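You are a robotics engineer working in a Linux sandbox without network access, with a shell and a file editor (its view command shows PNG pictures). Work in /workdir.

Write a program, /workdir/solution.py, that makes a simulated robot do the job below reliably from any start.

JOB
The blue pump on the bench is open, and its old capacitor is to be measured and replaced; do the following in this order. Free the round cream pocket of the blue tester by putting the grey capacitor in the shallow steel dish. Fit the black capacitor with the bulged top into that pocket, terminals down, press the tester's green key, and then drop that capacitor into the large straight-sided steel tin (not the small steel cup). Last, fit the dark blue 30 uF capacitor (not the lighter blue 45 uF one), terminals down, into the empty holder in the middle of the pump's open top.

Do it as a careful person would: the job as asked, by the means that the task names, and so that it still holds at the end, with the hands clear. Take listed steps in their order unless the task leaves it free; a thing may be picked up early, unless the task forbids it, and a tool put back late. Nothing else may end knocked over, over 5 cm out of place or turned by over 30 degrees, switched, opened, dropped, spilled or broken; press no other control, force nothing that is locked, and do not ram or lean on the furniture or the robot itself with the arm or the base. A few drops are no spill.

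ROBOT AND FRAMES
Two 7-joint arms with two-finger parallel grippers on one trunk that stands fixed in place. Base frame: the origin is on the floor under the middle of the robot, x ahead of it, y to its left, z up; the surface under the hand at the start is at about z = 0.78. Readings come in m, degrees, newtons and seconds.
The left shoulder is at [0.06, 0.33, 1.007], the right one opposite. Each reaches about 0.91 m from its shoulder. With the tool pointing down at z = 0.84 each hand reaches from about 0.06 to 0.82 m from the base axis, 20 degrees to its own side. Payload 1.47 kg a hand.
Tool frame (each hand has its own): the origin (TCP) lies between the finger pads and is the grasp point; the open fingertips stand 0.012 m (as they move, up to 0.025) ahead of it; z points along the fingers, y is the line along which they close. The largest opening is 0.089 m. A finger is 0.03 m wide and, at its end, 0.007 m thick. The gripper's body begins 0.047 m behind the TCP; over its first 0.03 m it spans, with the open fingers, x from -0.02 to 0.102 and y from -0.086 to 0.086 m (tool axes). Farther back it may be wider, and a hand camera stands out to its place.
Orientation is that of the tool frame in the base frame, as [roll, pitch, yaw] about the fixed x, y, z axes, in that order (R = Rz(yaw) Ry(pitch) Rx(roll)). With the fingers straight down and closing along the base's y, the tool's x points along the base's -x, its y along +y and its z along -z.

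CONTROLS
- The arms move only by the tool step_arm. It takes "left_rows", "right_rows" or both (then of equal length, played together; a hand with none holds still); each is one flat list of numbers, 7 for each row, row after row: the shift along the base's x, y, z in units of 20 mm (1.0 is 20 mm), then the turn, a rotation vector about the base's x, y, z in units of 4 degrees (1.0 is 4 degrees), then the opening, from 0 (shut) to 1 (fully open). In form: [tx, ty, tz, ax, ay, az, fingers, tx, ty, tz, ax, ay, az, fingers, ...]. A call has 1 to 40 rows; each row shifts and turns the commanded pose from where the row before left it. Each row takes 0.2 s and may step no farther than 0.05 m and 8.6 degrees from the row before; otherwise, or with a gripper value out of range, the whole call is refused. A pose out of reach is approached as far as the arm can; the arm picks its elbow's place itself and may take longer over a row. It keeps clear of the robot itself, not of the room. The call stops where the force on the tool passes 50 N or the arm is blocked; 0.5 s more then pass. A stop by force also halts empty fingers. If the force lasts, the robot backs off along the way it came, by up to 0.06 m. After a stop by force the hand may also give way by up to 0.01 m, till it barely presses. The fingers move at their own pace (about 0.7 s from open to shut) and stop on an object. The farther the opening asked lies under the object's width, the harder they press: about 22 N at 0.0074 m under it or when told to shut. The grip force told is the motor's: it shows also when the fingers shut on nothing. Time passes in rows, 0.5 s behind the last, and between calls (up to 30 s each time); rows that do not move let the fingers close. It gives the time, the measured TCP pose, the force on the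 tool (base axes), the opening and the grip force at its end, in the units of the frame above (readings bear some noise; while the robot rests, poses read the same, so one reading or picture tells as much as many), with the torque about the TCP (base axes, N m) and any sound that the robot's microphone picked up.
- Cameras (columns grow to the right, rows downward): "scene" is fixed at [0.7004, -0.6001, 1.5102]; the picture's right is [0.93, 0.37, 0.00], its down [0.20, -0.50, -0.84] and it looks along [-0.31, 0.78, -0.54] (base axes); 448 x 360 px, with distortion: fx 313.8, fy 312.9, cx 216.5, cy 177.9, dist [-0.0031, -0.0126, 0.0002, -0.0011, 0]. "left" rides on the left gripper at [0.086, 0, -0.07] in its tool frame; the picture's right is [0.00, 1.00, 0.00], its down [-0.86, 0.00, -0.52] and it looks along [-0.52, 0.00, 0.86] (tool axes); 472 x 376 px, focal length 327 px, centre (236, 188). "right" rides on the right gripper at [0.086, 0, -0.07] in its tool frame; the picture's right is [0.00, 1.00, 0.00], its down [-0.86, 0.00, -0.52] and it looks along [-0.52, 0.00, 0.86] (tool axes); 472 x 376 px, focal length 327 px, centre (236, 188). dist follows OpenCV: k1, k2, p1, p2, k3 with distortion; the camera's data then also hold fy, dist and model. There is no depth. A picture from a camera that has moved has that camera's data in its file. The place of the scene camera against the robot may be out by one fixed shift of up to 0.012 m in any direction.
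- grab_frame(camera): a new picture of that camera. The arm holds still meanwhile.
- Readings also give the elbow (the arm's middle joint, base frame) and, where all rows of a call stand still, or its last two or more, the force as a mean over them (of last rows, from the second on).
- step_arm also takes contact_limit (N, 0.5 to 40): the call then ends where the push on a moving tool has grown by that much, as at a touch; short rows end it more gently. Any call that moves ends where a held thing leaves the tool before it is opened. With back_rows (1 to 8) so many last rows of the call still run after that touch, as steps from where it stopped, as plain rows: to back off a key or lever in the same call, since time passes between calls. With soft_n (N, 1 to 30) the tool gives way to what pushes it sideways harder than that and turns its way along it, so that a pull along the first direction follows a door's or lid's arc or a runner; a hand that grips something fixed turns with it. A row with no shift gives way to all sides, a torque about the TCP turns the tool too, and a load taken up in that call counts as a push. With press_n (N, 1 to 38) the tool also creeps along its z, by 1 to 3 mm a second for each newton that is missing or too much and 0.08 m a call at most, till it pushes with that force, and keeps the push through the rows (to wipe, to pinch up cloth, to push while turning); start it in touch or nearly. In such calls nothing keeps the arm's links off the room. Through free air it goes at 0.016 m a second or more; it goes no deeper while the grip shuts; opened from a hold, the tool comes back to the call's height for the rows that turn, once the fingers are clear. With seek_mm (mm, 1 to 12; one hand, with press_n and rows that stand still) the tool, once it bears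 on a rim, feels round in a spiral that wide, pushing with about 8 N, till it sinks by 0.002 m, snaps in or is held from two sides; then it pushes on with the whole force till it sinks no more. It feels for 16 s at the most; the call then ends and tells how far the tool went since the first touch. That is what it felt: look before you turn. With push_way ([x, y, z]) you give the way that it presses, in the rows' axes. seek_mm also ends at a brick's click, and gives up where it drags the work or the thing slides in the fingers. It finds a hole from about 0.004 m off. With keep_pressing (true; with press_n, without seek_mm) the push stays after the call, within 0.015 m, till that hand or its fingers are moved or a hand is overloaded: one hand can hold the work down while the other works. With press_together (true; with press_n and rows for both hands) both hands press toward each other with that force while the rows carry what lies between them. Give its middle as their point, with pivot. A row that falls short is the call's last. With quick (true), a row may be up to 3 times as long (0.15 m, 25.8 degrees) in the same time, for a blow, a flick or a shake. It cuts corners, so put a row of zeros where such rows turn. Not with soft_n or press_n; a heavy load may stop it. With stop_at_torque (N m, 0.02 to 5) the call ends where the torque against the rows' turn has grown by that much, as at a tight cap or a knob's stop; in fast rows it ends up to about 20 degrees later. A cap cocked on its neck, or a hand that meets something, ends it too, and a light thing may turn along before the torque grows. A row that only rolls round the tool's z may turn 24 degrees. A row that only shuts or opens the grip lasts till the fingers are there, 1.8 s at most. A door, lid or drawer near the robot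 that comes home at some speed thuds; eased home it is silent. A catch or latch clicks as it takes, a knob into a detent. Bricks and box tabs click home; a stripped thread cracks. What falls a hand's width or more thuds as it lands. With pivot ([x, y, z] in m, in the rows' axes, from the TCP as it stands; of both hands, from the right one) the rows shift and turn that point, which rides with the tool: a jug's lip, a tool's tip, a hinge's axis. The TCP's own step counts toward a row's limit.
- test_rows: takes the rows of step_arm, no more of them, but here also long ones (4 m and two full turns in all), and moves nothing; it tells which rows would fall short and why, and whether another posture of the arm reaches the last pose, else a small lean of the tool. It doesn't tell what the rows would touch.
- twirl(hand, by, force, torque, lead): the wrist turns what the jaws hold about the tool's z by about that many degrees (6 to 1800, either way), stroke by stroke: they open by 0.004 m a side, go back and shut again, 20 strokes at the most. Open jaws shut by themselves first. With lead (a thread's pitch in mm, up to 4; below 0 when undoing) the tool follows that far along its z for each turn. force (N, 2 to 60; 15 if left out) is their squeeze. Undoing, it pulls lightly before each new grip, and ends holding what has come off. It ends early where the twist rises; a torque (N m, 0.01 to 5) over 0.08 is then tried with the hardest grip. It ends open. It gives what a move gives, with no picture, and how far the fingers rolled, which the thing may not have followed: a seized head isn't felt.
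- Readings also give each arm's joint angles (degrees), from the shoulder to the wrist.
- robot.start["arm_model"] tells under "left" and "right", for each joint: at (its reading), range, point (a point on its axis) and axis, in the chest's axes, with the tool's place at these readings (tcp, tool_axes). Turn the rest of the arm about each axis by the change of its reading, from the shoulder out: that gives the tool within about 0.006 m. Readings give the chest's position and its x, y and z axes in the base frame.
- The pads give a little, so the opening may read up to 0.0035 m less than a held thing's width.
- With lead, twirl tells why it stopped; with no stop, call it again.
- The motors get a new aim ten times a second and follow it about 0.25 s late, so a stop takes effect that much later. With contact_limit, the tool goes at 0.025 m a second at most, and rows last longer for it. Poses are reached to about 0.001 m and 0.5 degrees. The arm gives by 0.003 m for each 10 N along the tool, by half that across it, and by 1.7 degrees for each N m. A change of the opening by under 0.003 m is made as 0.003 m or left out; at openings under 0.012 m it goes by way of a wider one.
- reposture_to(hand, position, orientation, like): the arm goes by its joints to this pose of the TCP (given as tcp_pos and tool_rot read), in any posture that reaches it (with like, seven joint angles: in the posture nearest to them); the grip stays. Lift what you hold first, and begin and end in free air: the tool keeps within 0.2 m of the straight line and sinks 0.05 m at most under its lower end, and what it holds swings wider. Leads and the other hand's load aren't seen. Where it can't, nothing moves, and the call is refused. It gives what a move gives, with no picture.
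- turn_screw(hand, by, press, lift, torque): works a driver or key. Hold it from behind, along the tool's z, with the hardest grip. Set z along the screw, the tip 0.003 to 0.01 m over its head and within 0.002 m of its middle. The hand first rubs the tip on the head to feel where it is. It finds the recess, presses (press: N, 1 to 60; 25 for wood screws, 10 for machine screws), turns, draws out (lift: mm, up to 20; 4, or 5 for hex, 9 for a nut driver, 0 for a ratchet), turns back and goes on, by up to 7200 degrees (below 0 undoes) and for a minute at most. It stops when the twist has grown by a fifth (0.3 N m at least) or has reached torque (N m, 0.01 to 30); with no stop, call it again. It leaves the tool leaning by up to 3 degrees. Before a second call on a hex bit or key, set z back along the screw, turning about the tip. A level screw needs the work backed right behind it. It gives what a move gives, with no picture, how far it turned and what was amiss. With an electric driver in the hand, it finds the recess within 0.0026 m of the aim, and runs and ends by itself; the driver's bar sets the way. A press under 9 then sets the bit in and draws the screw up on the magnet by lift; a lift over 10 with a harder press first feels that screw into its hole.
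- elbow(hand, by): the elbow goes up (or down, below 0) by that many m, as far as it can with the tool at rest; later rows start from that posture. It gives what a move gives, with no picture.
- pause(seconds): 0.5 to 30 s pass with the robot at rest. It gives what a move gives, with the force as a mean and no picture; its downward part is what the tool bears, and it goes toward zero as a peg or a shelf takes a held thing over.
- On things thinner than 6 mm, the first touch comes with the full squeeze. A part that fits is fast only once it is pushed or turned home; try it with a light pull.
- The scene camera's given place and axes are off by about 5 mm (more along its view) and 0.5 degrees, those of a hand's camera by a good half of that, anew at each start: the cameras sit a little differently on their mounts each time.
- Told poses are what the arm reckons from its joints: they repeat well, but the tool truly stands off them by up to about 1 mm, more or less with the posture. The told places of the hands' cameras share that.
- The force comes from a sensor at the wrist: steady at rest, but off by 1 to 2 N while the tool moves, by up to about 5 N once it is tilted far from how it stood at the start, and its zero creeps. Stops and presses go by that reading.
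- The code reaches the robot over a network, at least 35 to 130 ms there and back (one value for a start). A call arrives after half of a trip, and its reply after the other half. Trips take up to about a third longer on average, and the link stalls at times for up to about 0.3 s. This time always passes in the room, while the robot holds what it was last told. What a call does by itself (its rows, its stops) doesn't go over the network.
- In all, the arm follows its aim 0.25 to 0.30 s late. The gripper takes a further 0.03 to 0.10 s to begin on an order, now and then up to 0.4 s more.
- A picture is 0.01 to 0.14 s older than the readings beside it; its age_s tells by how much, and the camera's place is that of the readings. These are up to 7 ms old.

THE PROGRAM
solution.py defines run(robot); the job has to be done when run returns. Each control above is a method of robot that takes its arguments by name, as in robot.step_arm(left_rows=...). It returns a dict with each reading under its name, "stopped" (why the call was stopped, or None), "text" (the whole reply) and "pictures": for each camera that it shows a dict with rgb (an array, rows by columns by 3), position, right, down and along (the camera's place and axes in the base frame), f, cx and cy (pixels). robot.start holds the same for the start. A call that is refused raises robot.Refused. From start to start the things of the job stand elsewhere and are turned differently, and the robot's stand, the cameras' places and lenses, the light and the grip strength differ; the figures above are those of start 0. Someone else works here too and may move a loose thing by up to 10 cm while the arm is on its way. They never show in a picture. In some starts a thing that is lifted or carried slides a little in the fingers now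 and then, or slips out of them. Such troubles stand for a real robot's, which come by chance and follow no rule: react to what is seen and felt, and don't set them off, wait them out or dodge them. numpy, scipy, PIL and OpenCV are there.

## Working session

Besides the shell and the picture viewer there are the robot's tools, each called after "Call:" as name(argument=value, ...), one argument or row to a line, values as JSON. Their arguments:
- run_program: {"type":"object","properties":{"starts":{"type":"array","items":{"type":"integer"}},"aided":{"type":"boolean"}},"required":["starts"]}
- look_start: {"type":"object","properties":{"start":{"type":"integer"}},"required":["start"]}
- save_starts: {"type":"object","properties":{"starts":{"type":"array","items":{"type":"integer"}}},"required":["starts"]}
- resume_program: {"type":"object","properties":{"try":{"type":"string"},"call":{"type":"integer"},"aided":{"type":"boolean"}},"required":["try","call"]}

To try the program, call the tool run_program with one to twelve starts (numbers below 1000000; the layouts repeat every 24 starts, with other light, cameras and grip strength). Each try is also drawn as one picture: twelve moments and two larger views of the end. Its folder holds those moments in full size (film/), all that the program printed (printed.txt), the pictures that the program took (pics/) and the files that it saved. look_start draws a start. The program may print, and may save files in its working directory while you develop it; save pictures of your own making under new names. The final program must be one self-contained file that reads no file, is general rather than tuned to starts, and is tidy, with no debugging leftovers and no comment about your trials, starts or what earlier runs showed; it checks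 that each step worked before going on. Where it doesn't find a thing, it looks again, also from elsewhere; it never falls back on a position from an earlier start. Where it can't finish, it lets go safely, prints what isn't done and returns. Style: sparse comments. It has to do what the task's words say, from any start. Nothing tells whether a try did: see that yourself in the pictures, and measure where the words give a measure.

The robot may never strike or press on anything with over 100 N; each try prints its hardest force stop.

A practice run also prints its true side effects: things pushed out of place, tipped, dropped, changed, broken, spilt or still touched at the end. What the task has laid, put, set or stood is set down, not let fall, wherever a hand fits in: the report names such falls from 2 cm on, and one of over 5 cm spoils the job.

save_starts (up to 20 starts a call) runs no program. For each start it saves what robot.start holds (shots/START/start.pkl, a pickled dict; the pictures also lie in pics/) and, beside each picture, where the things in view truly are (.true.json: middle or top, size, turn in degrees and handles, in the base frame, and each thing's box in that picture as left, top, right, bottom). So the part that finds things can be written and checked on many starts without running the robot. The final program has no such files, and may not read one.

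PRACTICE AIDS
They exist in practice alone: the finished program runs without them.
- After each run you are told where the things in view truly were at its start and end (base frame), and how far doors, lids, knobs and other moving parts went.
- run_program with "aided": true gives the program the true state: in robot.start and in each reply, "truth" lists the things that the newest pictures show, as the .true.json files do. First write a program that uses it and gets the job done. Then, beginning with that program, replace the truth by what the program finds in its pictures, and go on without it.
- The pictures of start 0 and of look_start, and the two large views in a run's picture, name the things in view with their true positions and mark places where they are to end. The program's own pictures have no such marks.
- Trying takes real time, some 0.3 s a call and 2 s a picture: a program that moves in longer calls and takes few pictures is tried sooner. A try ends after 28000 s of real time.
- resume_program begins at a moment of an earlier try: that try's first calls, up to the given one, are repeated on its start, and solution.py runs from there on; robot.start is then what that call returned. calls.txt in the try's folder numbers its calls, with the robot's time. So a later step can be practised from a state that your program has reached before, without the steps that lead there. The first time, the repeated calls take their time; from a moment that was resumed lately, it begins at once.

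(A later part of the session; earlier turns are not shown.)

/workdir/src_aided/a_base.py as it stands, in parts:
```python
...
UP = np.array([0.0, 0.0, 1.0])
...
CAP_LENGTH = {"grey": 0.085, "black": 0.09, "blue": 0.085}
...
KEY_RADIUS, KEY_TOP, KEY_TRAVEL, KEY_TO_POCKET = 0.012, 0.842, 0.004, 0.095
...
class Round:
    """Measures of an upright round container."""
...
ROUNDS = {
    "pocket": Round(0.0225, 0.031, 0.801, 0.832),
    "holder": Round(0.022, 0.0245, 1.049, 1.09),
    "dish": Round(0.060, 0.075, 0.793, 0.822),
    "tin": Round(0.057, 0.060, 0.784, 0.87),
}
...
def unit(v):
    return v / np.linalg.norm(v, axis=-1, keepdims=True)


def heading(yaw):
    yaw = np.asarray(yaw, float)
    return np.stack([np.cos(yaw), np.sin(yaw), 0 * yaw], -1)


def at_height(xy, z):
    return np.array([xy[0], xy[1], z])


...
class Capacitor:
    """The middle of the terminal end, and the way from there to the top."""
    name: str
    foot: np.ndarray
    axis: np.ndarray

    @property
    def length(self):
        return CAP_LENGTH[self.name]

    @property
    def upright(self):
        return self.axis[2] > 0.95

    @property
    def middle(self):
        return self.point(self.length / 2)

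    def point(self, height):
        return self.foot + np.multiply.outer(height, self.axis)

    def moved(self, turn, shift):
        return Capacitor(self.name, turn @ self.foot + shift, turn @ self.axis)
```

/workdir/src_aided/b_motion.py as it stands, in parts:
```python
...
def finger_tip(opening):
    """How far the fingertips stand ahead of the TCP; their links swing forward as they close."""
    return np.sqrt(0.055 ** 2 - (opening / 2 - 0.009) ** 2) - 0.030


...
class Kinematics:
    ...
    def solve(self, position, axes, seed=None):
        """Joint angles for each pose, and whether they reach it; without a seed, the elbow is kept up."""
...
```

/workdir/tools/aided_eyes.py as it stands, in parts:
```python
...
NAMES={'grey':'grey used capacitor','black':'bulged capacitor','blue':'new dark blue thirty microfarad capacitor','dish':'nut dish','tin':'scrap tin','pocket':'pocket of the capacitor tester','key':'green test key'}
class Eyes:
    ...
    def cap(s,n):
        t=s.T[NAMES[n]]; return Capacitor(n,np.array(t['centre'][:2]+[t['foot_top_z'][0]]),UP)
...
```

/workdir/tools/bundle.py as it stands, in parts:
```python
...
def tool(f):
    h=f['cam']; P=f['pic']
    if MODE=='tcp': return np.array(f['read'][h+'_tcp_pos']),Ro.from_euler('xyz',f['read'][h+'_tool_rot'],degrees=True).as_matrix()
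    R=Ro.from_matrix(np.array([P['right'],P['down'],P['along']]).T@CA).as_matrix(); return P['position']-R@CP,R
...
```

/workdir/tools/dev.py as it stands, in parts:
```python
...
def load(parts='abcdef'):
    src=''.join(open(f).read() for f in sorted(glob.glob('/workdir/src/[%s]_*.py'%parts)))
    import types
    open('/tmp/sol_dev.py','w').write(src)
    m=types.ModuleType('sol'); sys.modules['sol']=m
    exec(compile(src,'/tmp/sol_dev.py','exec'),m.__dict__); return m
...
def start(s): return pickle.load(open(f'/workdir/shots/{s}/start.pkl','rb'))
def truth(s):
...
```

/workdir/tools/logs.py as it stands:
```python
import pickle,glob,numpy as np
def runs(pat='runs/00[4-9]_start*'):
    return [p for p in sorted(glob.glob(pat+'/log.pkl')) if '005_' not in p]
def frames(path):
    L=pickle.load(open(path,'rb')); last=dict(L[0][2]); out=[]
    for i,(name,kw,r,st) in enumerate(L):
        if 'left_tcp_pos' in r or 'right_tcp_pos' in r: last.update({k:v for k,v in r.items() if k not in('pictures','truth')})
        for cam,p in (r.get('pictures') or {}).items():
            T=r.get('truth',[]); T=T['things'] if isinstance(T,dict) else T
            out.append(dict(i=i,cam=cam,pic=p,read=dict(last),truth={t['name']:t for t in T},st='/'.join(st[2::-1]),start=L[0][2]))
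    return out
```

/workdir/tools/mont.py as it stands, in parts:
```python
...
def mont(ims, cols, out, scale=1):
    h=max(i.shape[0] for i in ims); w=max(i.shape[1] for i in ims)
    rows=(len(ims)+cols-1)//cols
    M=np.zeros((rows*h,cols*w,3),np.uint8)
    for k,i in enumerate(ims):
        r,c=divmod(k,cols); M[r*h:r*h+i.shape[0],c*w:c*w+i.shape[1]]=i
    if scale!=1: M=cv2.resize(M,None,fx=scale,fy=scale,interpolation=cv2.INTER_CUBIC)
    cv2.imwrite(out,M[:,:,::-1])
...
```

View /workdir/v/m1.png

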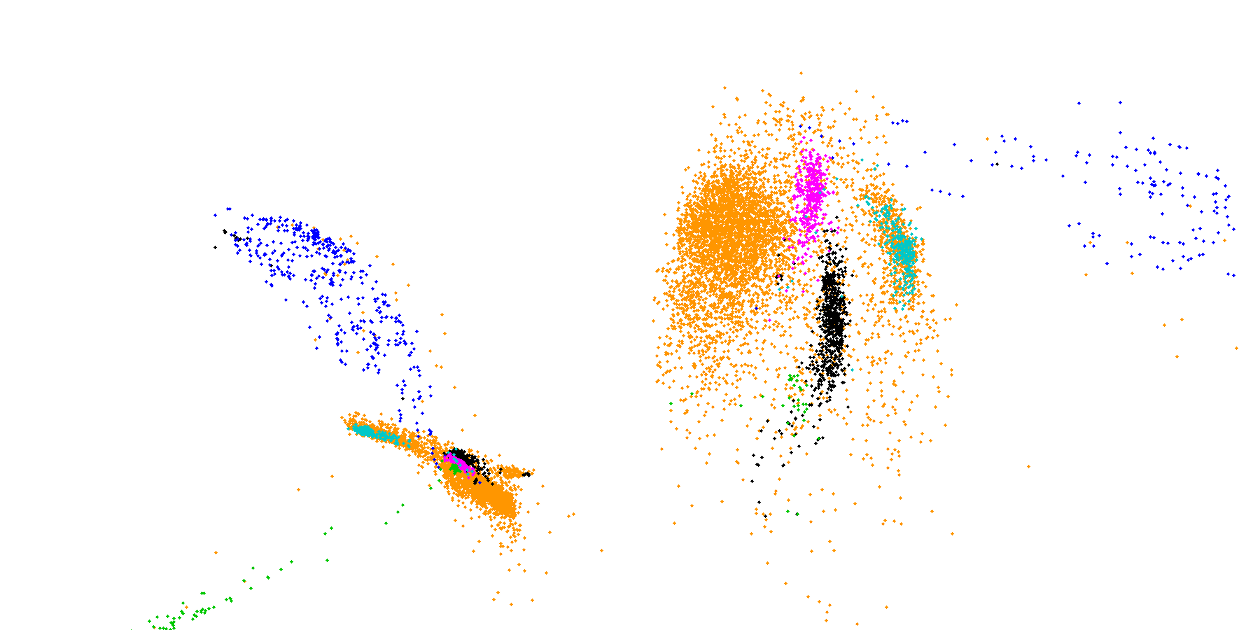

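```bash
cd /workdir && python - <<'E'
import re
s=open('src/a_base.py').read()
s=s.replace('''    "pocket": Round(0.0225, 0.031, 0.801, 0.832),
    "holder": Round(0.022, 0.0245, 1.049, 1.09),
    "dish": Round(0.060, 0.075, 0.793, 0.822),
    "tin": Round(0.057, 0.060, 0.784, 0.87),''','''    "pocket": Round(0.0225, 0.034, 0.801, 0.835),
    "holder": Round(0.022, 0.0245, 1.049, 1.094),
    "dish": Round(0.062, 0.075, 0.7935, 0.822),
    "tin": Round(0.057, 0.060, 0.784, 0.87),''')
s=s.replace('''    def point(self, height):''','''    @property
    def axes(self):
        side = unit(np.cross(self.axis, (0.36, 0.8, 0.48)))
        return np.stack([side, np.cross(self.axis, side), self.axis], 1)

    def point(self, height):''')
open('src/a_base.py','w').write(s)
E
cat > src/d_eyes.py <<'E'

# ------------------------------------------------------------------- seeing

CAMERA_PLACE = np.array([0.086, 0, -0.07])
CAMERA_AXES = np.array([[0, 1, 0], [-0.8557, 0, -0.5175], [-0.5175, 0, 0.8557]])
CELL = 0.002  # of the plan views that are searched

# The straight edges of one open finger's outline, in the tool frame.
FINGER_EDGES = np.array([[(15, 52.5, -4), (15, 52.3, 8)], [(15, 50.5, 10.4), (15, 47, 10.3)],
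                         [(11, 44.4, 9.7), (-11, 44.4, 9.7)], [(-14.3, 44.4, 7), (-13.4, 44.4, -16)]]) / 1000
# Radius and height of the circles that each round thing shows from above.
CIRCLES = {
    "key": [(0.012, KEY_TOP)],
    "pocket": [(0.0234, 0.835), (0.034, 0.835)],
    "holder": [(0.0217, 1.094), (0.0244, 1.094), (0.0655, 1.095), (0.0773, 1.0925)],
    "dish": [(0.0752, 0.822), (0.063, 0.794)],
    "tin": [(0.0597, 0.8693), (0.058, 0.782)],
}
# Radius and height along each capacitor, from its terminals up.
FLAT_TOPPED = [(0.019, 0), (0.02, 0.002), (0.02, 0.081), (0.0175, 0.085)]
PROFILES = {"grey": FLAT_TOPPED, "blue": FLAT_TOPPED,
            "black": [(0.019, 0), (0.02, 0.002), (0.02, 0.078), (0.017, 0.083), (0.011, 0.088), (0.002, 0.09)]}


def ramp(value, low, high):
    return np.clip((value - low) / (high - low), 0, 1)


def circle(radius, z, count=48):
    """Points on a level circle, and its direction there."""
    angles = np.linspace(0, 2 * np.pi, count, endpoint=False)
    return radius * heading(angles) + z * UP, heading(angles + np.pi / 2)


def circles_outline(circles):
    points, tangents = np.hstack([circle(*c) for c in circles])
    return lambda eye: (points, tangents)


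def finger_outline(eye):
    edges = np.vstack([FINGER_EDGES, FINGER_EDGES * (1, -1, 1)])
    ways = edges[:, 1] - edges[:, 0]
    return np.vstack([edges[:, 0] + t * ways for t in np.linspace(0, 1, 8)]), np.tile(ways, (8, 1))


def capacitor_outline(name):
    skin = np.vstack([circle(*ring)[0] for ring in PROFILES[name]])

    def outline(eye):
        along = unit(skin.mean(0) - eye)
        side = unit(np.cross(along, (0.36, 0.8, 0.48)))
        local = (skin - eye) @ np.array([side, np.cross(along, side), along]).T
        flat = local[:, :2] / local[:, 2:]
        hull = cv2.convexHull(flat.astype(np.float32), returnPoints=False)[:, 0]
        hull = np.append(hull, hull[0])
        run = np.append(0, np.cumsum(np.linalg.norm(np.diff(flat[hull], axis=0), axis=1)))
        index, part = np.divmod(np.interp(np.arange(80) / 80 * run[-1], run, np.arange(len(hull))), 1)
        corners, ways = skin[hull], np.diff(skin[hull], axis=0)
        index = index.astype(int)
        return corners[index] + part[:, None] * ways[index], ways[index]

    return outline


def freedom(shifts, turns=(), pivot=(0, 0, 0)):
    """The likely errors of a pose, as rows of a shift and a turn about its origin."""
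    return np.array([(*shift, 0, 0, 0) for shift in shifts] + [(*np.cross(pivot, turn), *turn) for turn in turns])


def align(views, outline, turn, shift, errors, reaches):
    """Move a shape till its outline lies on the pictures' edges; also tell how much of it then has one."""
    total = np.zeros(len(errors))
    for reach in reaches:
        found = []
        for view in views:
            points, tangents = outline(turn.T @ (view.place - shift))
            levers = points @ turn.T
            seen, slope, miss, strength = view.edges(levers + shift, tangents @ turn.T, reach)
            found.append(np.c_[slope, np.cross(levers, slope), miss, strength][seen])
        found = np.vstack(found)
        if len(found) < 0.3 * len(points):
            return turn, shift, 0.0
        rows, miss, strength = found[:, :6] @ errors.T, found[:, 6], found[:, 7]
        step = np.zeros(len(errors))
        for scale in reach * np.array([1, 0.5, 0.25, 0.25]):
            weighted = rows.T * strength / (scale ** 2 + (miss - rows @ step) ** 2) / 3
            step = np.linalg.solve(weighted @ rows + np.eye(len(errors)), weighted @ miss - total)
        total += step
        twist = step @ errors
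        turn, shift = Rotation.from_rotvec(twist[3:]).as_matrix() @ turn, shift + twist[:3]
    return turn, shift, np.mean(strength * np.exp(-0.5 * (miss - rows @ step) ** 2))


def edge_field(image):
    """The gradient squared as a complex number, so that both senses of an edge count alike."""
    gradient = (cv2.Sobel(image, -1, 1, 0) + 1j * cv2.Sobel(image, -1, 0, 1)) / 8
    return np.atleast_3d(gradient ** 2).sum(2)


def correlate(image, kernel):
    return cv2.filter2D(np.float32(image), -1, np.float32(kernel), borderType=cv2.BORDER_CONSTANT)


class Camera:
    """A hand's camera; its true seat and its colour cast are learnt from how it shows the open fingers."""

    def __init__(self):
        self.place, self.axes = CAMERA_PLACE, CAMERA_AXES
        self.cast = np.zeros(3, np.float32)
        self.fingers = []

    def calibrate(self, picture):
        view = View(picture, Camera(), np.zeros(3), np.eye(3))
        pads = view.project([(x, y, z) for x in (-0.003, 0, 0.003) for y in (-0.0444, 0.0444)
                             for z in (-0.01, -0.006, -0.002)])
        dark = np.median(view.sample(view.lab[..., 0], pads))
        self.fingers.append((np.minimum(view.lab[..., :1], dark + 25), np.median(view.sample(view.log, pads), 0)))
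        view.lab, self.cast = (np.mean(part, 0) for part in zip(*self.fingers))
        errors = freedom(0.003 * np.eye(3), 0.003 * np.eye(3), CAMERA_PLACE)
        fits = [align([view], finger_outline, np.eye(3), np.array([x, y, 0]), errors, (16, 10, 6, 3, 2, 2))
                for x, y in ((0, 0), (0.004, 0), (-0.004, 0), (0, 0.004), (0, -0.004))]
        turn, shift, self.support = max(fits, key=lambda fit: fit[2])
        self.place, self.axes = turn.T @ (CAMERA_PLACE - shift), CAMERA_AXES @ turn


class View:
    """One picture of a hand's camera, taken with the tool at a known pose."""

    def __init__(self, picture, camera, tcp, tool):
        self.camera, self.tcp, self.tool = camera, tcp, tool
        self.focal, self.centre = picture["f"], np.array([picture["cx"], picture["cy"]]) - 0.5
        rgb = cv2.GaussianBlur(np.float32(picture["rgb"]), (0, 0), 0.8)
        self.lab = cv2.cvtColor(rgb / 255, cv2.COLOR_RGB2Lab)
        self.log = np.log(rgb + 8)
        self.open = np.zeros(rgb.shape[:2], np.float32)
        self.open[3:-3, 3:-3] = 1
        self.colours = {}

    @property
    def place(self):
        return self.tcp + self.tool @ self.camera.place

    @property
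    def axes(self):
        return self.camera.axes @ self.tool.T

    def project(self, points):
        local = (points - self.place) @ self.axes.T
        return self.focal * local[..., :2] / np.maximum(local[..., 2:], 0.01) + self.centre

    def sample(self, image, pixels):
        flat = np.float32(pixels).reshape(-1, 1, 2)
        return cv2.remap(image, flat, None, cv2.INTER_LINEAR).reshape(pixels.shape[:-1] + image.shape[2:]).squeeze()

    def cover(self, points):
        """Leave out of account what lies behind the hull of these points."""
        cv2.fillConvexPoly(self.open, cv2.convexHull(np.int32(self.project(points))), 0)

    def cover_fingers(self, opening):
        half, tip = opening / 2, finger_tip(opening)
        for side in (-1, 1):
            corners = [(x, side * (half + out), tip - back) for x in (-0.016, 0.016)
                       for out, back in ((-0.001, 0), (0.009, 0), (-0.001, 0.05), (0.028, 0.05))]
            self.cover(self.tcp + np.array(corners) @ self.tool.T)

    def colour(self, name):
        """How well each pixel suits a thing's colour, from 0 to 1."""
        if not self.colours:
            red, green, blue = np.moveaxis(self.log - self.camera.cast, 2, 0)
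            red, blue, light = red - green, blue - green, green - np.median(green[self.open > 0])
            self.colours = {
                "key": ramp(-red - blue, 0.5, 1.0),
                "blue": ramp(blue + 0.7 * red, 0.07, 0.17),
                "black": ramp(np.hypot(red + 0.04, blue - 0.06), 0.1, 0.05) * ramp(light, 0.2, -0.05),
                "grey": ramp(np.hypot(red + 0.04, blue - 0.045), 0.07, 0.03) * ramp(light, -0.35, -0.1),
            }
        return self.colours[name]

    def edges(self, points, tangents, reach):
        """For each point of an outline: whether it is in sight, how it moves across the outline in the
        picture as it shifts, how many pixels away the likeliest edge lies, and how clear that is."""
        pixels = self.project(points)
        across = unit(self.project(points + 1e-4 * unit(tangents)) - pixels + 1e-9) @ [[0, 1], [-1, 0]]
        slope = ((self.project(points[:, None] + 1e-4 * np.eye(3)) - pixels[:, None]) @ across[..., None])[..., 0] / 1e-4
        offsets = np.arange(-reach - 1, reach + 1.1, 0.5)
        strip = np.atleast_3d(self.sample(self.lab, pixels[:, None] + offsets[:, None] * across[:, None]))
        change = np.linalg.norm(strip[:, 2:] - strip[:, :-2], axis=2)
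        before, peak, after, offsets = change[:, :-2], change[:, 1:-1], change[:, 2:], offsets[2:-2]
        strength = peak / (peak + 2) * ((peak >= before) & (peak >= after))
        best = np.arange(len(points)), (np.sqrt(peak) * strength * np.exp(-(offsets / reach) ** 2)).argmax(1)
        miss = offsets + 0.25 * (before - after) / np.minimum(before - 2 * peak + after, -1e-3)
        return self.sample(self.open, pixels) > 0.9, slope, miss[best], strength[best]

    def plan(self, image, corner, size, z):
        """The picture laid on a level plane: rows run along y and columns along x."""
        lens = np.array([[self.focal, 0, self.centre[0]], [0, self.focal, self.centre[1]], [0, 0, 1]])
        to_pixels = lens @ self.axes @ np.array([(CELL, 0, 0), (0, CELL, 0), at_height(corner, z) - self.place]).T
        blur = max(0.6 * CELL * self.focal / max(self.place[2] - z, 0.1), 0.5)
        plan = cv2.warpPerspective(cv2.GaussianBlur(image, (0, 0), blur), to_pixels, (size, size),
                                   flags=cv2.INTER_LINEAR | cv2.WARP_INVERSE_MAP, borderMode=cv2.BORDER_REPLICATE)
        cells = np.arange(size)
        plan[to_pixels[2, 0] * cells + to_pixels[2, 1] * cells[:, None] + to_pixels[2, 2] < 0.05] = 0
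        return plan


class Search:
    """Matches flat shapes against several views, over a square of the bench."""

    def __init__(self, views, centre, reach):
        self.views, self.reach = views, reach
        self.half = int((reach + 0.085) / CELL)
        self.corner = centre[:2] - self.half * CELL
        self.layers = {}

    def layer(self, view, z, colour):
        if (view, z) not in self.layers:
            def plan(image):
                return view.plan(image, self.corner, 2 * self.half + 1, z)

            field, seen = edge_field(plan(view.lab)), np.float32(plan(view.open) > 0.97)
            self.layers[view, z] = seen, seen * field / (np.abs(field) + 2), colour and seen * plan(view.colour(colour))
        return self.layers[view, z]

    def match(self, shapes, colour=None):
        """A map of scores for shapes given as a mask and a height, with a common middle."""
        total, weight = 0, 0.3
        for view in self.views:
            score = 0
            for mask, z in shapes:
                seen, field, tint = self.layer(view, z, colour)
                kernel = edge_field(cv2.GaussianBlur(mask, (0, 0), 0.6))
                kernel /= np.abs(kernel).sum()
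                score += correlate(field.real, kernel.real) + correlate(field.imag, kernel.imag)
                weight += correlate(seen, np.abs(kernel)) / len(shapes)
                if colour:
                    border = cv2.dilate(mask, np.ones((9, 9))) - mask
                    score += correlate(tint, mask / mask.sum() - 0.7 * border / border.sum())
            total += cv2.dilate(score / len(shapes), np.ones((3, 3)))
        return total / weight

    def peaks(self, scores, count):
        """The best places, each with its score."""
        scores = cv2.GaussianBlur(scores, (0, 0), 1)
        cells = np.argwhere(scores == cv2.dilate(scores, np.ones((15, 15))))
        cells = cells[np.linalg.norm(cells - self.half, axis=1) * CELL <= self.reach]
        cells = cells[np.argsort(-scores[tuple(cells.T)])[:count]]
        return [(scores[tuple(cell)], self.corner + CELL * cell[::-1]) for cell in cells]


def flat_shape(radius, length=0.0, yaw=0.0):
    """The mask of a disc or, with a length, of a bar."""
    half = int(max(radius, length / 2 + 0.008) / CELL) + 7
    y, x = CELL * np.mgrid[-half:half + 1, -half:half + 1]
    depth = radius - np.hypot(x, y)
    if length:
        along, across = x * np.cos(yaw) + y * np.sin(yaw), y * np.cos(yaw) - x * np.sin(yaw)
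        depth = np.minimum(radius - np.abs(across), length / 2 - np.abs(along))
    return np.float32(ramp(depth, -CELL / 2, CELL / 2))


def fit_round(views, name, place, reaches=(6, 3, 2, 2)):
    _, shift, support = align(views, circles_outline(CIRCLES[name]), np.eye(3), at_height(place, 0),
                              freedom(0.01 * np.eye(3)[:2]), reaches)
    return shift[:2], support


def search_round(views, name, centre, reach, count=2):
    search = Search(views, centre, reach)
    scores = search.match([(flat_shape(radius), z) for radius, z in CIRCLES[name]], "key" if name == "key" else None)
    return search.peaks(scores, count)


def fit_capacitor(views, cap, errors, reaches):
    turn, foot, support = align(views, capacitor_outline(cap.name), cap.axes, cap.foot, errors, reaches)
    return Capacitor(cap.name, foot, turn[:, 2]), support
E
cat > tools/vis.py <<'E'
import os; os.environ['OMP_NUM_THREADS']=os.environ['OPENBLAS_NUM_THREADS']='1'
import sys,time; sys.path.insert(0,'tools')
from logs import *; from dev import *; from mont import mont; import cv2
from scipy.spatial.transform import Rotation as Ro
cv2.setNumThreads(1)
np.set_printoptions(precision=2,suppress=True,linewidth=170)
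S=load('abcd')
def pose(read,h): return np.array(read[h+'_tcp_pos']),Ro.from_euler('xyz',read[h+'_tool_rot'],degrees=True).as_matrix()
def views(path,ncal=3):
    F=[f for f in frames(path) if f['cam']!='scene']; cams={h:S.Camera() for h in('left','right')}
    for f in F:
        h=f['cam']; o=f['read'][h+'_opening']; f['opening']=o
        if o>.087 and len(cams[h].fingers)<ncal: cams[h].calibrate(f['pic'])
        f['view']=S.View(f['pic'],cams[h],*pose(f['read'],h)); f['view'].cover_fingers(o)
    return F,cams
def start_views(s):
    st=start(s); V=[]
    for h in('left','right'):
        c=S.Camera(); c.calibrate(st['pictures'][h]); v=S.View(st['pictures'][h],c,*pose(st,h)); v.cover_fingers(.0887); v.rgb=st['pictures'][h]['rgb']; V.append(v)
    return V
def draw(rgb,view,pts,k=2,col=(255,0,0),im=None):
    if im is None: im=cv2.resize(rgb,None,fx=k,fy=k,interpolation=cv2.INTER_CUBIC)
    for p in view.project(pts): cv2.circle(im,tuple(np.int32(((p+.5)*k-.5)*16)),14,col,-1,cv2.LINE_AA,4)
    return im
def cap_pts(view,cap):
    p,_=S.capacitor_outline(cap.name)(cap.axes.T@(view.place-cap.foot)); return p@cap.axes.T+cap.foot
def crop(im,view,X,half,k=2):
    c=np.int32(view.project(np.array(X))*k); im=cv2.copyMakeBorder(im,half,half,half,half,0); c=np.clip(c,0,[im.shape[1]-2*half-1,im.shape[0]-2*half-1]); return im[c[1]:c[1]+2*half,c[0]:c[0]+2*half].copy()
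E
python - <<'E'
import sys; sys.path.insert(0,'tools')
from vis import *
M=pickle.load(open('v/mounts.pkl','rb'))
for n in (1,2,4):
  E=[]; t=time.time()
  for p in runs():
    F,cams=views(p,n)
    for h,c in cams.items():
        if (p,h) in M:
            m=M[p,h]; A=Ro.from_rotvec(m[3:],degrees=True).as_matrix()@S.CAMERA_AXES; P=S.CAMERA_PLACE+m[:3]*1e-3
            e=[1000*(c.place+c.axes.T@[0,0,d]-P-A.T@[0,0,d])@S.CAMERA_AXES.T for d in(.12,.25,.6)]
            E.append(np.r_[e[0],e[1][:2],e[2][:2],c.support])
  E=np.array(E); print(n,'mean',E.mean(0),'sd',E.std(0),'max',abs(E).max(0),E[:,-1].min(),time.time()-t)
print(np.array([[v.camera.support for v in start_views(s)] for s in range(24)]).T)
E
```

```text
1 mean [-0.09 -0.13  0.29 -0.11 -0.02 -0.15  0.26  0.71] sd [0.47 0.49 0.66 0.51 0.62 1.33 1.65 0.07] max [1.61 1.31 2.42 1.4  1.58 4.3  3.86 0.83] 0.5448915362589583 10.90160322189331
2 mean [-0.08 -0.19  0.36 -0.1  -0.1  -0.16  0.13  0.72] sd [0.48 0.48 0.61 0.5  0.61 1.33 1.65 0.04] max [1.6  1.28 2.47 1.4  1.68 4.53 3.92 0.79] 0.6595205384566647 7.421452760696411
4 mean [-0.07 -0.19  0.34 -0.1  -0.09 -0.17  0.17  0.74] sd [0.47 0.48 0.62 0.49 0.61 1.3  1.63 0.03] max [1.59 1.28 2.44 1.41 1.65 4.5  3.79 0.8 ] 0.6841647860880227 11.804287672042847
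[[0.68 0.73 0.74 0.6  0.82 0.77 0.54 0.59 0.64 0.78 0.74 0.71 0.76 0.77 0.78 0.68 0.74 0.66 0.7  0.78 0.8  0.76 0.61 0.79]
 [0.72 0.73 0.8  0.82 0.8  0.73 0.77 0.73 0.73 0.83 0.78 0.62 0.74 0.66 0.72 0.65 0.74 0.83 0.76 0.73 0.58 0.7  0.76 0.61]]
```

```bash
cd /workdir && cat > tools/t_search.py <<'E'
import sys; sys.path.insert(0,'tools')
from vis import *
def show(V,P,tag):
    out=[]; t=time.time(); C=np.array([.35,0.])
    for n in ('key','pocket','holder','dish','tin','black','blue'):
        if n in S.CIRCLES: pk=S.search_round(V,n,C,.85,4)
        else:
            se=S.Search(V,C,.85); pk=se.peaks(se.match([(S.flat_shape(.02),.78+.078)],n),4)
        good=[p for p in pk if np.linalg.norm(p[1]-P[n])<.012]; bad=[p for p in pk if np.linalg.norm(p[1]-P[n])>=.012]
        g=good[0][0] if good else 0
        out.append(f"{n[:3]} {g:.2f}/{bad[0][0]:.2f}"+('!' if g<bad[0][0] else ' '))
    print(tag,' '.join(out),round(time.time()-t,1),flush=True)
if sys.argv[1]=='start':
    for s in range(24): show(start_views(s),truth(s),f'{s:2d}')
else:
    for p in runs():
        F,_=views(p); s=int(p.split('start')[1].split('/')[0]); show([f['view'] for f in F[:4]],truth(s),f'{s:2d}')
E
python tools/t_search.py start > v/a.txt & python tools/t_search.py runs > v/b.txt; wait; cat v/a.txt; echo; cat v/b.txt
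```

```text
Still running in the background as job /tmp/bash_jobs.1000/2fc5e4a6ec5c (pid 2183).
```

```bash
cd /workdir && cat v/a.txt; echo; cat v/b.txt; top -bn1 | head -12
```

```text
 0 key 1.48/0.51  poc 0.56/0.37  hol 0.26/0.28! dis 0.50/0.35  tin 0.44/0.32  bla 1.18/0.94  blu 1.37/0.85  19.3
 1 key 1.35/0.51  poc 0.56/0.36  hol 0.40/0.28  dis 0.59/0.36  tin 0.60/0.38  bla 1.13/0.88  blu 1.35/0.79  18.6
 2 key 1.45/0.52  poc 0.51/0.36  hol 0.00/0.32! dis 0.56/0.35  tin 0.52/0.31  bla 1.19/0.70  blu 1.18/0.91  20.2
 3 key 1.42/0.49  poc 0.52/0.31  hol 0.00/0.31! dis 0.58/0.32  tin 0.53/0.34  bla 1.01/0.76  blu 1.26/1.01  21.4
 4 key 1.12/0.64  poc 0.45/0.37  hol 0.00/0.28! dis 0.54/0.30  tin 0.56/0.25  bla 1.23/0.80  blu 1.04/0.69  28.0
 5 key 1.47/0.63  poc 0.56/0.41  hol 0.58/0.27  dis 0.49/0.32  tin 0.57/0.38  bla 1.17/0.88  blu 1.39/0.79  32.1
 6 key 1.48/0.46  poc 0.53/0.41  hol 0.00/0.28! dis 0.50/0.31  tin 0.52/0.29  bla 1.19/0.94  blu 1.40/0.82  30.2
 7 key 1.46/0.55  poc 0.52/0.52  hol 0.00/0.31! dis 0.56/0.37  tin 0.55/0.29  bla 1.19/0.87  blu 1.36/0.61  28.8
 8 key 1.49/0.56  poc 0.54/0.58! hol 0.00/0.27! dis 0.59/0.37  tin 0.55/0.30  bla 1.18/0.97  blu 1.34/0.73  42.9
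 9 key 1.49/0.54  poc 0.56/0.40  hol 0.46/0.26  dis 0.54/0.35  tin 0.59/0.27  bla 1.13/0.93  blu 1.39/0.83  24.4
10 key 1.35/0.62  poc 0.51/0.39  hol 0.52/0.30  dis 0.57/0.41  tin 0.60/0.36  bla 1.29/0.88  blu 1.12/0.76  29.1
11 key 1.28/0.53  poc 0.54/0.42  hol 0.60/0.31  dis 0.53/0.39  tin 0.54/0.32  bla 1.12/0.90  blu 1.37/0.95  37.4
12 key 1.47/0.63  poc 0.56/0.35  hol 0.48/0.30  dis 0.55/0.34  tin 0.63/0.33  bla 1.24/0.82  blu 1.41/0.69  31.0
13 key 1.32/0.49  poc 0.49/0.39  hol 0.00/0.30! dis 0.49/0.33  tin 0.61/0.27  bla 1.12/0.85  blu 1.36/0.84  29.6
14 key 1.44/0.65  poc 0.57/0.37  hol 0.30/0.31! dis 0.53/0.42  tin 0.53/0.30  bla 1.14/0.89  blu 1.44/1.10  28.6
15 key 1.45/0.51  poc 0.55/0.39  hol 0.59/0.28  dis 0.51/0.36  tin 0.58/0.39  bla 1.00/0.91  blu 1.34/0.85  27.7
16 key 1.22/0.44  poc 0.49/0.42  hol 0.00/0.24! dis 0.54/0.27  tin 0.41/0.33  bla 0.92/0.78  blu 1.05/0.62  26.9
17 key 1.40/0.63  poc 0.57/0.39  hol 0.00/0.26! dis 0.54/0.38  tin 0.53/0.27  bla 1.25/0.81  blu 1.42/0.94  29.8
18 key 1.49/0.65  poc 0.59/0.41  hol 0.24/0.28! dis 0.54/0.34  tin 0.55/0.30  bla 1.12/0.91  blu 1.41/0.80  28.8
19 key 1.41/0.62  poc 0.60/0.41  hol 0.55/0.27  dis 0.49/0.34  tin 0.61/0.36  bla 1.22/0.82  blu 1.41/0.74  26.8
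20 key 1.47/0.44  poc 0.49/0.35  hol 0.51/0.29  dis 0.51/0.35  tin 0.67/0.31  bla 0.97/0.80  blu 1.35/0.73  41.8

 0 key 1.55/0.51  poc 0.58/0.37  hol 0.60/0.30  dis 0.54/0.49  tin 0.55/0.33  bla 1.23/0.98  blu 1.51/0.83  39.0
 4 key 1.51/0.64  poc 0.52/0.34  hol 0.66/0.36  dis 0.60/0.35  tin 0.65/0.27  bla 1.36/0.84  blu 0.99/0.72  42.5
 1 key 1.62/0.51  poc 0.61/0.39  hol 0.54/0.31  dis 0.62/0.38  tin 0.62/0.32  bla 1.30/0.82  blu 1.52/0.80  60.9
16 key 1.52/0.43  poc 0.56/0.32  hol 0.00/0.29! dis 0.58/0.35  tin 0.50/0.27  bla 0.88/0.82  blu 1.22/0.51  61.2
 2 key 1.53/0.38  poc 0.56/0.41  hol 0.62/0.32  dis 0.58/0.34  tin 0.54/0.31  bla 1.36/0.78  blu 1.49/0.73  60.6
21 key 1.61/0.50  poc 0.59/0.33  hol 0.61/0.30  dis 0.57/0.38  tin 0.60/0.28  bla 1.29/0.80  blu 1.43/0.72  44.8
 3 key 1.63/0.44  poc 0.58/0.37  hol 0.62/0.31  dis 0.62/0.32  tin 0.57/0.27  bla 1.22/0.75  blu 1.49/0.61  66.2
 5 key 1.61/0.62  poc 0.60/0.41  hol 0.70/0.27  dis 0.60/0.33  tin 0.58/0.36  bla 1.27/0.78  blu 1.45/0.79  48.2
10 key 1.56/0.64  poc 0.55/0.40  hol 0.63/0.33  dis 0.62/0.45  tin 0.63/0.38  bla 1.39/0.93  blu 0.95/0.76  56.0
11 key 1.65/0.52  poc 0.59/0.42  hol 0.74/0.31  dis 0.62/0.35  tin 0.54/0.30  bla 1.34/0.89  blu 1.19/0.89  60.7
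12 key 1.63/0.46  poc 0.61/0.41  hol 0.65/0.30  dis 0.61/0.36  tin 0.63/0.33  bla 1.37/0.87  blu 1.20/0.69  71.0
top - 05:19:14 up  1:02,  0 users,  load average: 2.67, 2.05, 1.25
Tasks: 86 total, 3 running, 83 sleep, 0 d-sleep, 0 stopped, 0 zombie
%Cpu(s):100.0 us,  0.0 sy,  0.0 ni,  0.0 id,  0.0 wa,  0.0 hi,  0.0 si,  0.0 st 
MiB Mem :   3984.7 total,   2477.3 free,    992.2 used,    738.1 buff/cache     
MiB Swap:      0.0 total,      0.0 free,      0.0 used.   2992.6 avail Mem 

  PID USER      PR  NI    VIRT    RES    SHR S  %CPU  %MEM     TIME+ COMMAND
 2186 agent     20   0  498688 186080  56188 R 100.0   4.6   9:56.45 python3.13
 2187 agent     20   0  941232 629484  56236 R  95.5  15.4   9:56.90 python3.13
    1 root      10 -10   62416  11504   9068 S   0.0   0.3   0:19.37 process_a+
    2 root      20   0       0      0      0 S   0.0   0.0   0:00.00 kthreadd
    3 root      20   0       0      0      0 S   0.0   0.0   0:00.00 pool_work+
```

```bash
cd /workdir && kill -- -$(cat /tmp/bash_jobs.1000/2fc5e4a6ec5c/pid); python - <<'E'
import sys; sys.path.insert(0,'tools')
from vis import *
ims=[]
def show(f,cap,half=150,k=3):
    im=draw(f['pic']['rgb'],f['view'],cap_pts(f['view'],cap),k); ims.append(crop(im,f['view'],cap.middle,half,k))
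F,_=views('runs/008_start18/log.pkl')
for i,n in ((30,'grey'),(57,'black'),(59,'black'),(87,'blue')):
    f=[f for f in F if f['i']==i][0]; T=f['truth'][NAMES[n]]; c=np.array(T['centre']); best=None
    for yaw in np.radians(np.arange(0,360,15)):
        a=S.heading(yaw); cap=S.Capacitor(n,c-a*S.CAP_LENGTH[n]/2,a)
        r=S.fit_capacitor([f['view']],cap,S.freedom(.0005*np.eye(3),[.2*S.UP],c-cap.foot),(6,3,2))
        if best is None or r[1]>best[1]: best=r
    print(n,best[1]); show(f,best[0],225,4)
F,_=views('runs/007_start11/log.pkl')
G=[f for f in F if f['st']=='transfer/pick/look']
for f,n in ((G[1],'grey'),(G[4],'black'),(G[7],'black'),(G[10],'blue')):
    T=f['truth'][NAMES[n]]; cap=S.Capacitor(n,S.at_height(T['centre'],T['foot_top_z'][0]),S.UP)
    r=S.fit_capacitor([f['view']],cap,S.freedom(.002*np.eye(3)[:2]),(3,2)); print(n,r[1],1000*(r[0].foot-cap.foot)); 
    im=draw(f['pic']['rgb'],f['view'],cap_pts(f['view'],r[0]),2); ims.append(crop(im,f['view'],cap.point(.06),225,2))
mont(ims,4,'v/m1.png')
E
```

```text
grey 0.8080965997294498
black 0.5857198833265841
black 0.598716103178854
blue 0.7876312249321444
grey 0.5309139126474381 [0.44 0.33 0.  ]
black 0.46721260304773465 [-0.06 -0.03  0.  ]
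black 0.4743420713079228 [ 0.28 -0.05  0.  ]
blue 0.5150109017726082 [0.08 0.04 0.  ]
```

View /workdir/v/m1.png

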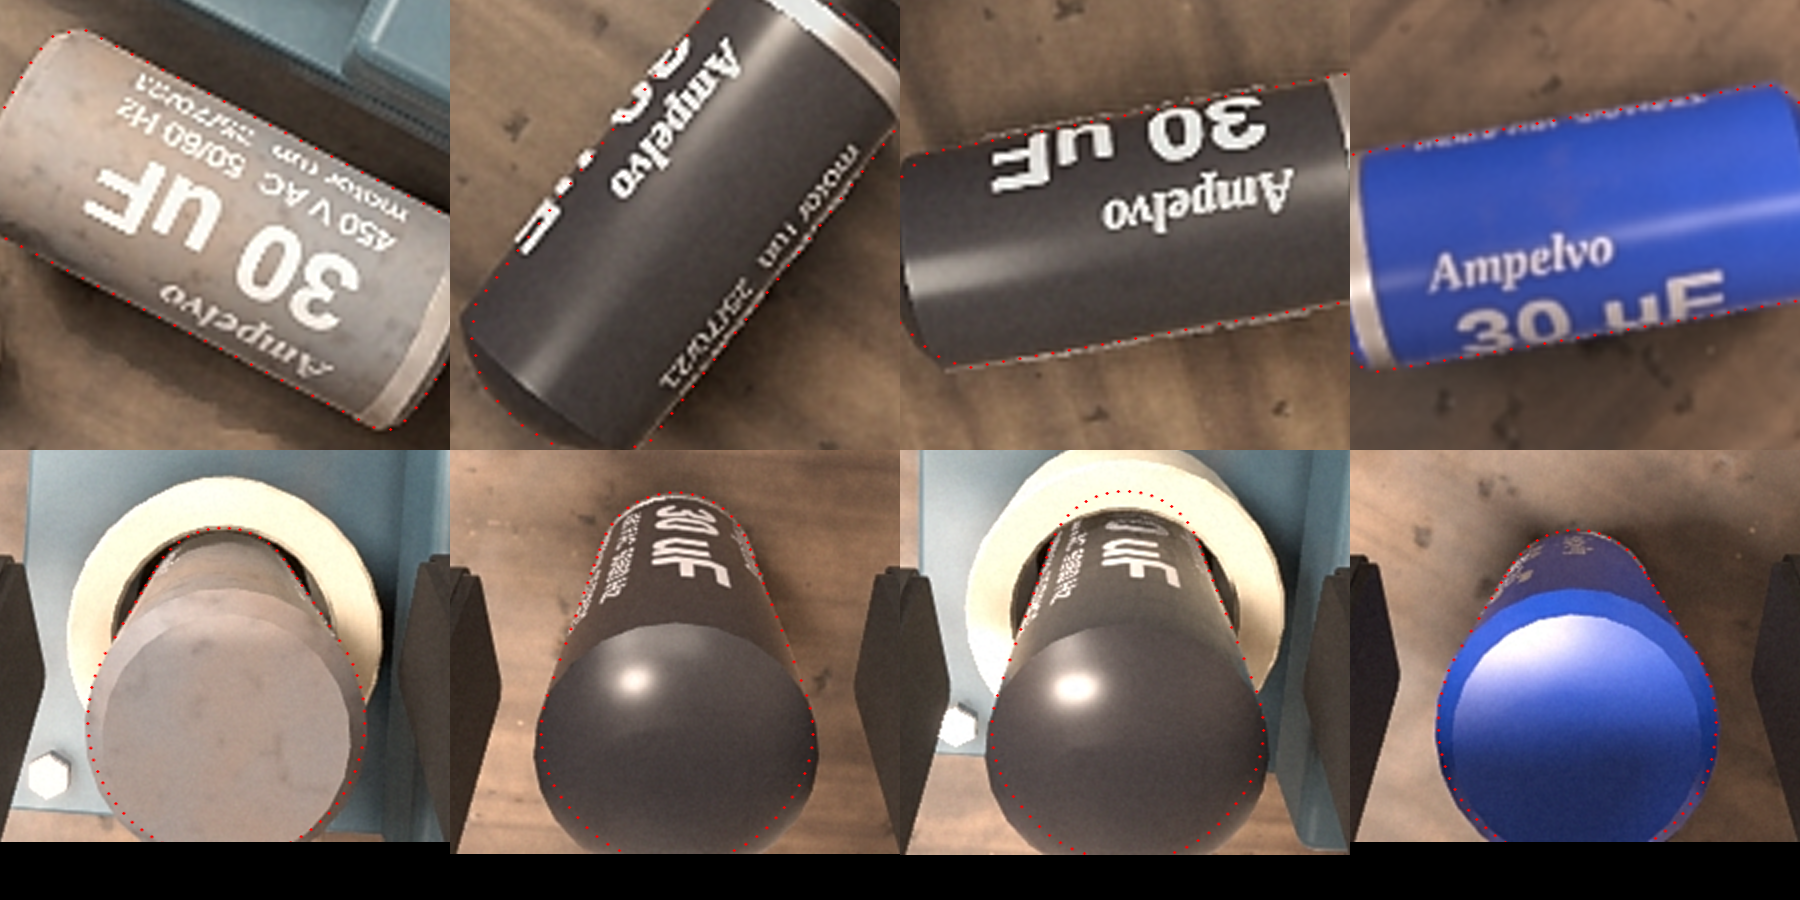

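```bash
cd /workdir && cat > tools/t_prof.py <<'E'
import sys; sys.path.insert(0,'tools')
from vis import *
D={'grey':[], 'black':[], 'blue':[]}
for p in runs('runs/00[467]_*'):
    F,_=views(p)
    for f in F:
        for n in D:
            T=f['truth'].get(NAMES[n])
            if T and T['tilt']==0 and f['opening']>.06 and 'pick' in f['st']:
                foot=np.array(T['centre'])-[0,0,S.CAP_LENGTH[n]/2]; lv=min((.78,.801),key=lambda z:abs(z-foot[2]))
                if abs(lv-foot[2])<.002 and np.linalg.norm((foot-f['view'].place)[:2])<.11: f['view'].log=None; D[n].append((f['view'],S.at_height(foot,lv)))
for n,rings in (('grey',[(.02,.082),(.017,.085)]),('blue',[(.02,.082),(.017,.085),(.0202,.005)]),('black',[(.02,.082),(.0202,.005)])):
  for r,h in rings:
    for reach in (4,3,2,2):
        A=[]
        for v,foot in D[n]:
            if h<.01 and foot[2]>.79: continue
            p,t=S.circle(r,h); seen,slope,miss,st=v.edges(p+foot,t,reach); rad=S.circle(1,0)[0]
            if h<.01:
                e=v.place-foot; seen&=(rad@e>r+.004)
            A.append(np.c_[(slope*rad).sum(1),slope[:,2],miss,st][seen])
        A=np.vstack(A); x=np.zeros(2)
        for k in range(5):
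            w=A[:,3]/(1+((A[:,2]-A[:,:2]@x)/.7)**2); x=np.linalg.solve(A[:,:2].T*w@A[:,:2]+np.eye(2)*1e3,A[:,:2].T*w@A[:,2])
        r+=x[0]; h+=x[1]
    print(n,len(D[n]),round(r,4),round(h,4),np.median(abs(A[:,2])).round(2),A[:,3].mean().round(2))
E
python tools/t_prof.py
```

```text
grey 47 0.0201 0.0818 0.67 0.72
grey 47 0.0171 0.0852 0.64 0.62
blue 57 0.0201 0.0821 0.62 0.82
blue 57 0.017 0.0855 0.76 0.66
blue 57 0.0203 0.0088 0.61 0.83
black 97 0.0199 0.0821 0.67 0.77
black 97 0.0197 0.0033 0.69 0.74
```

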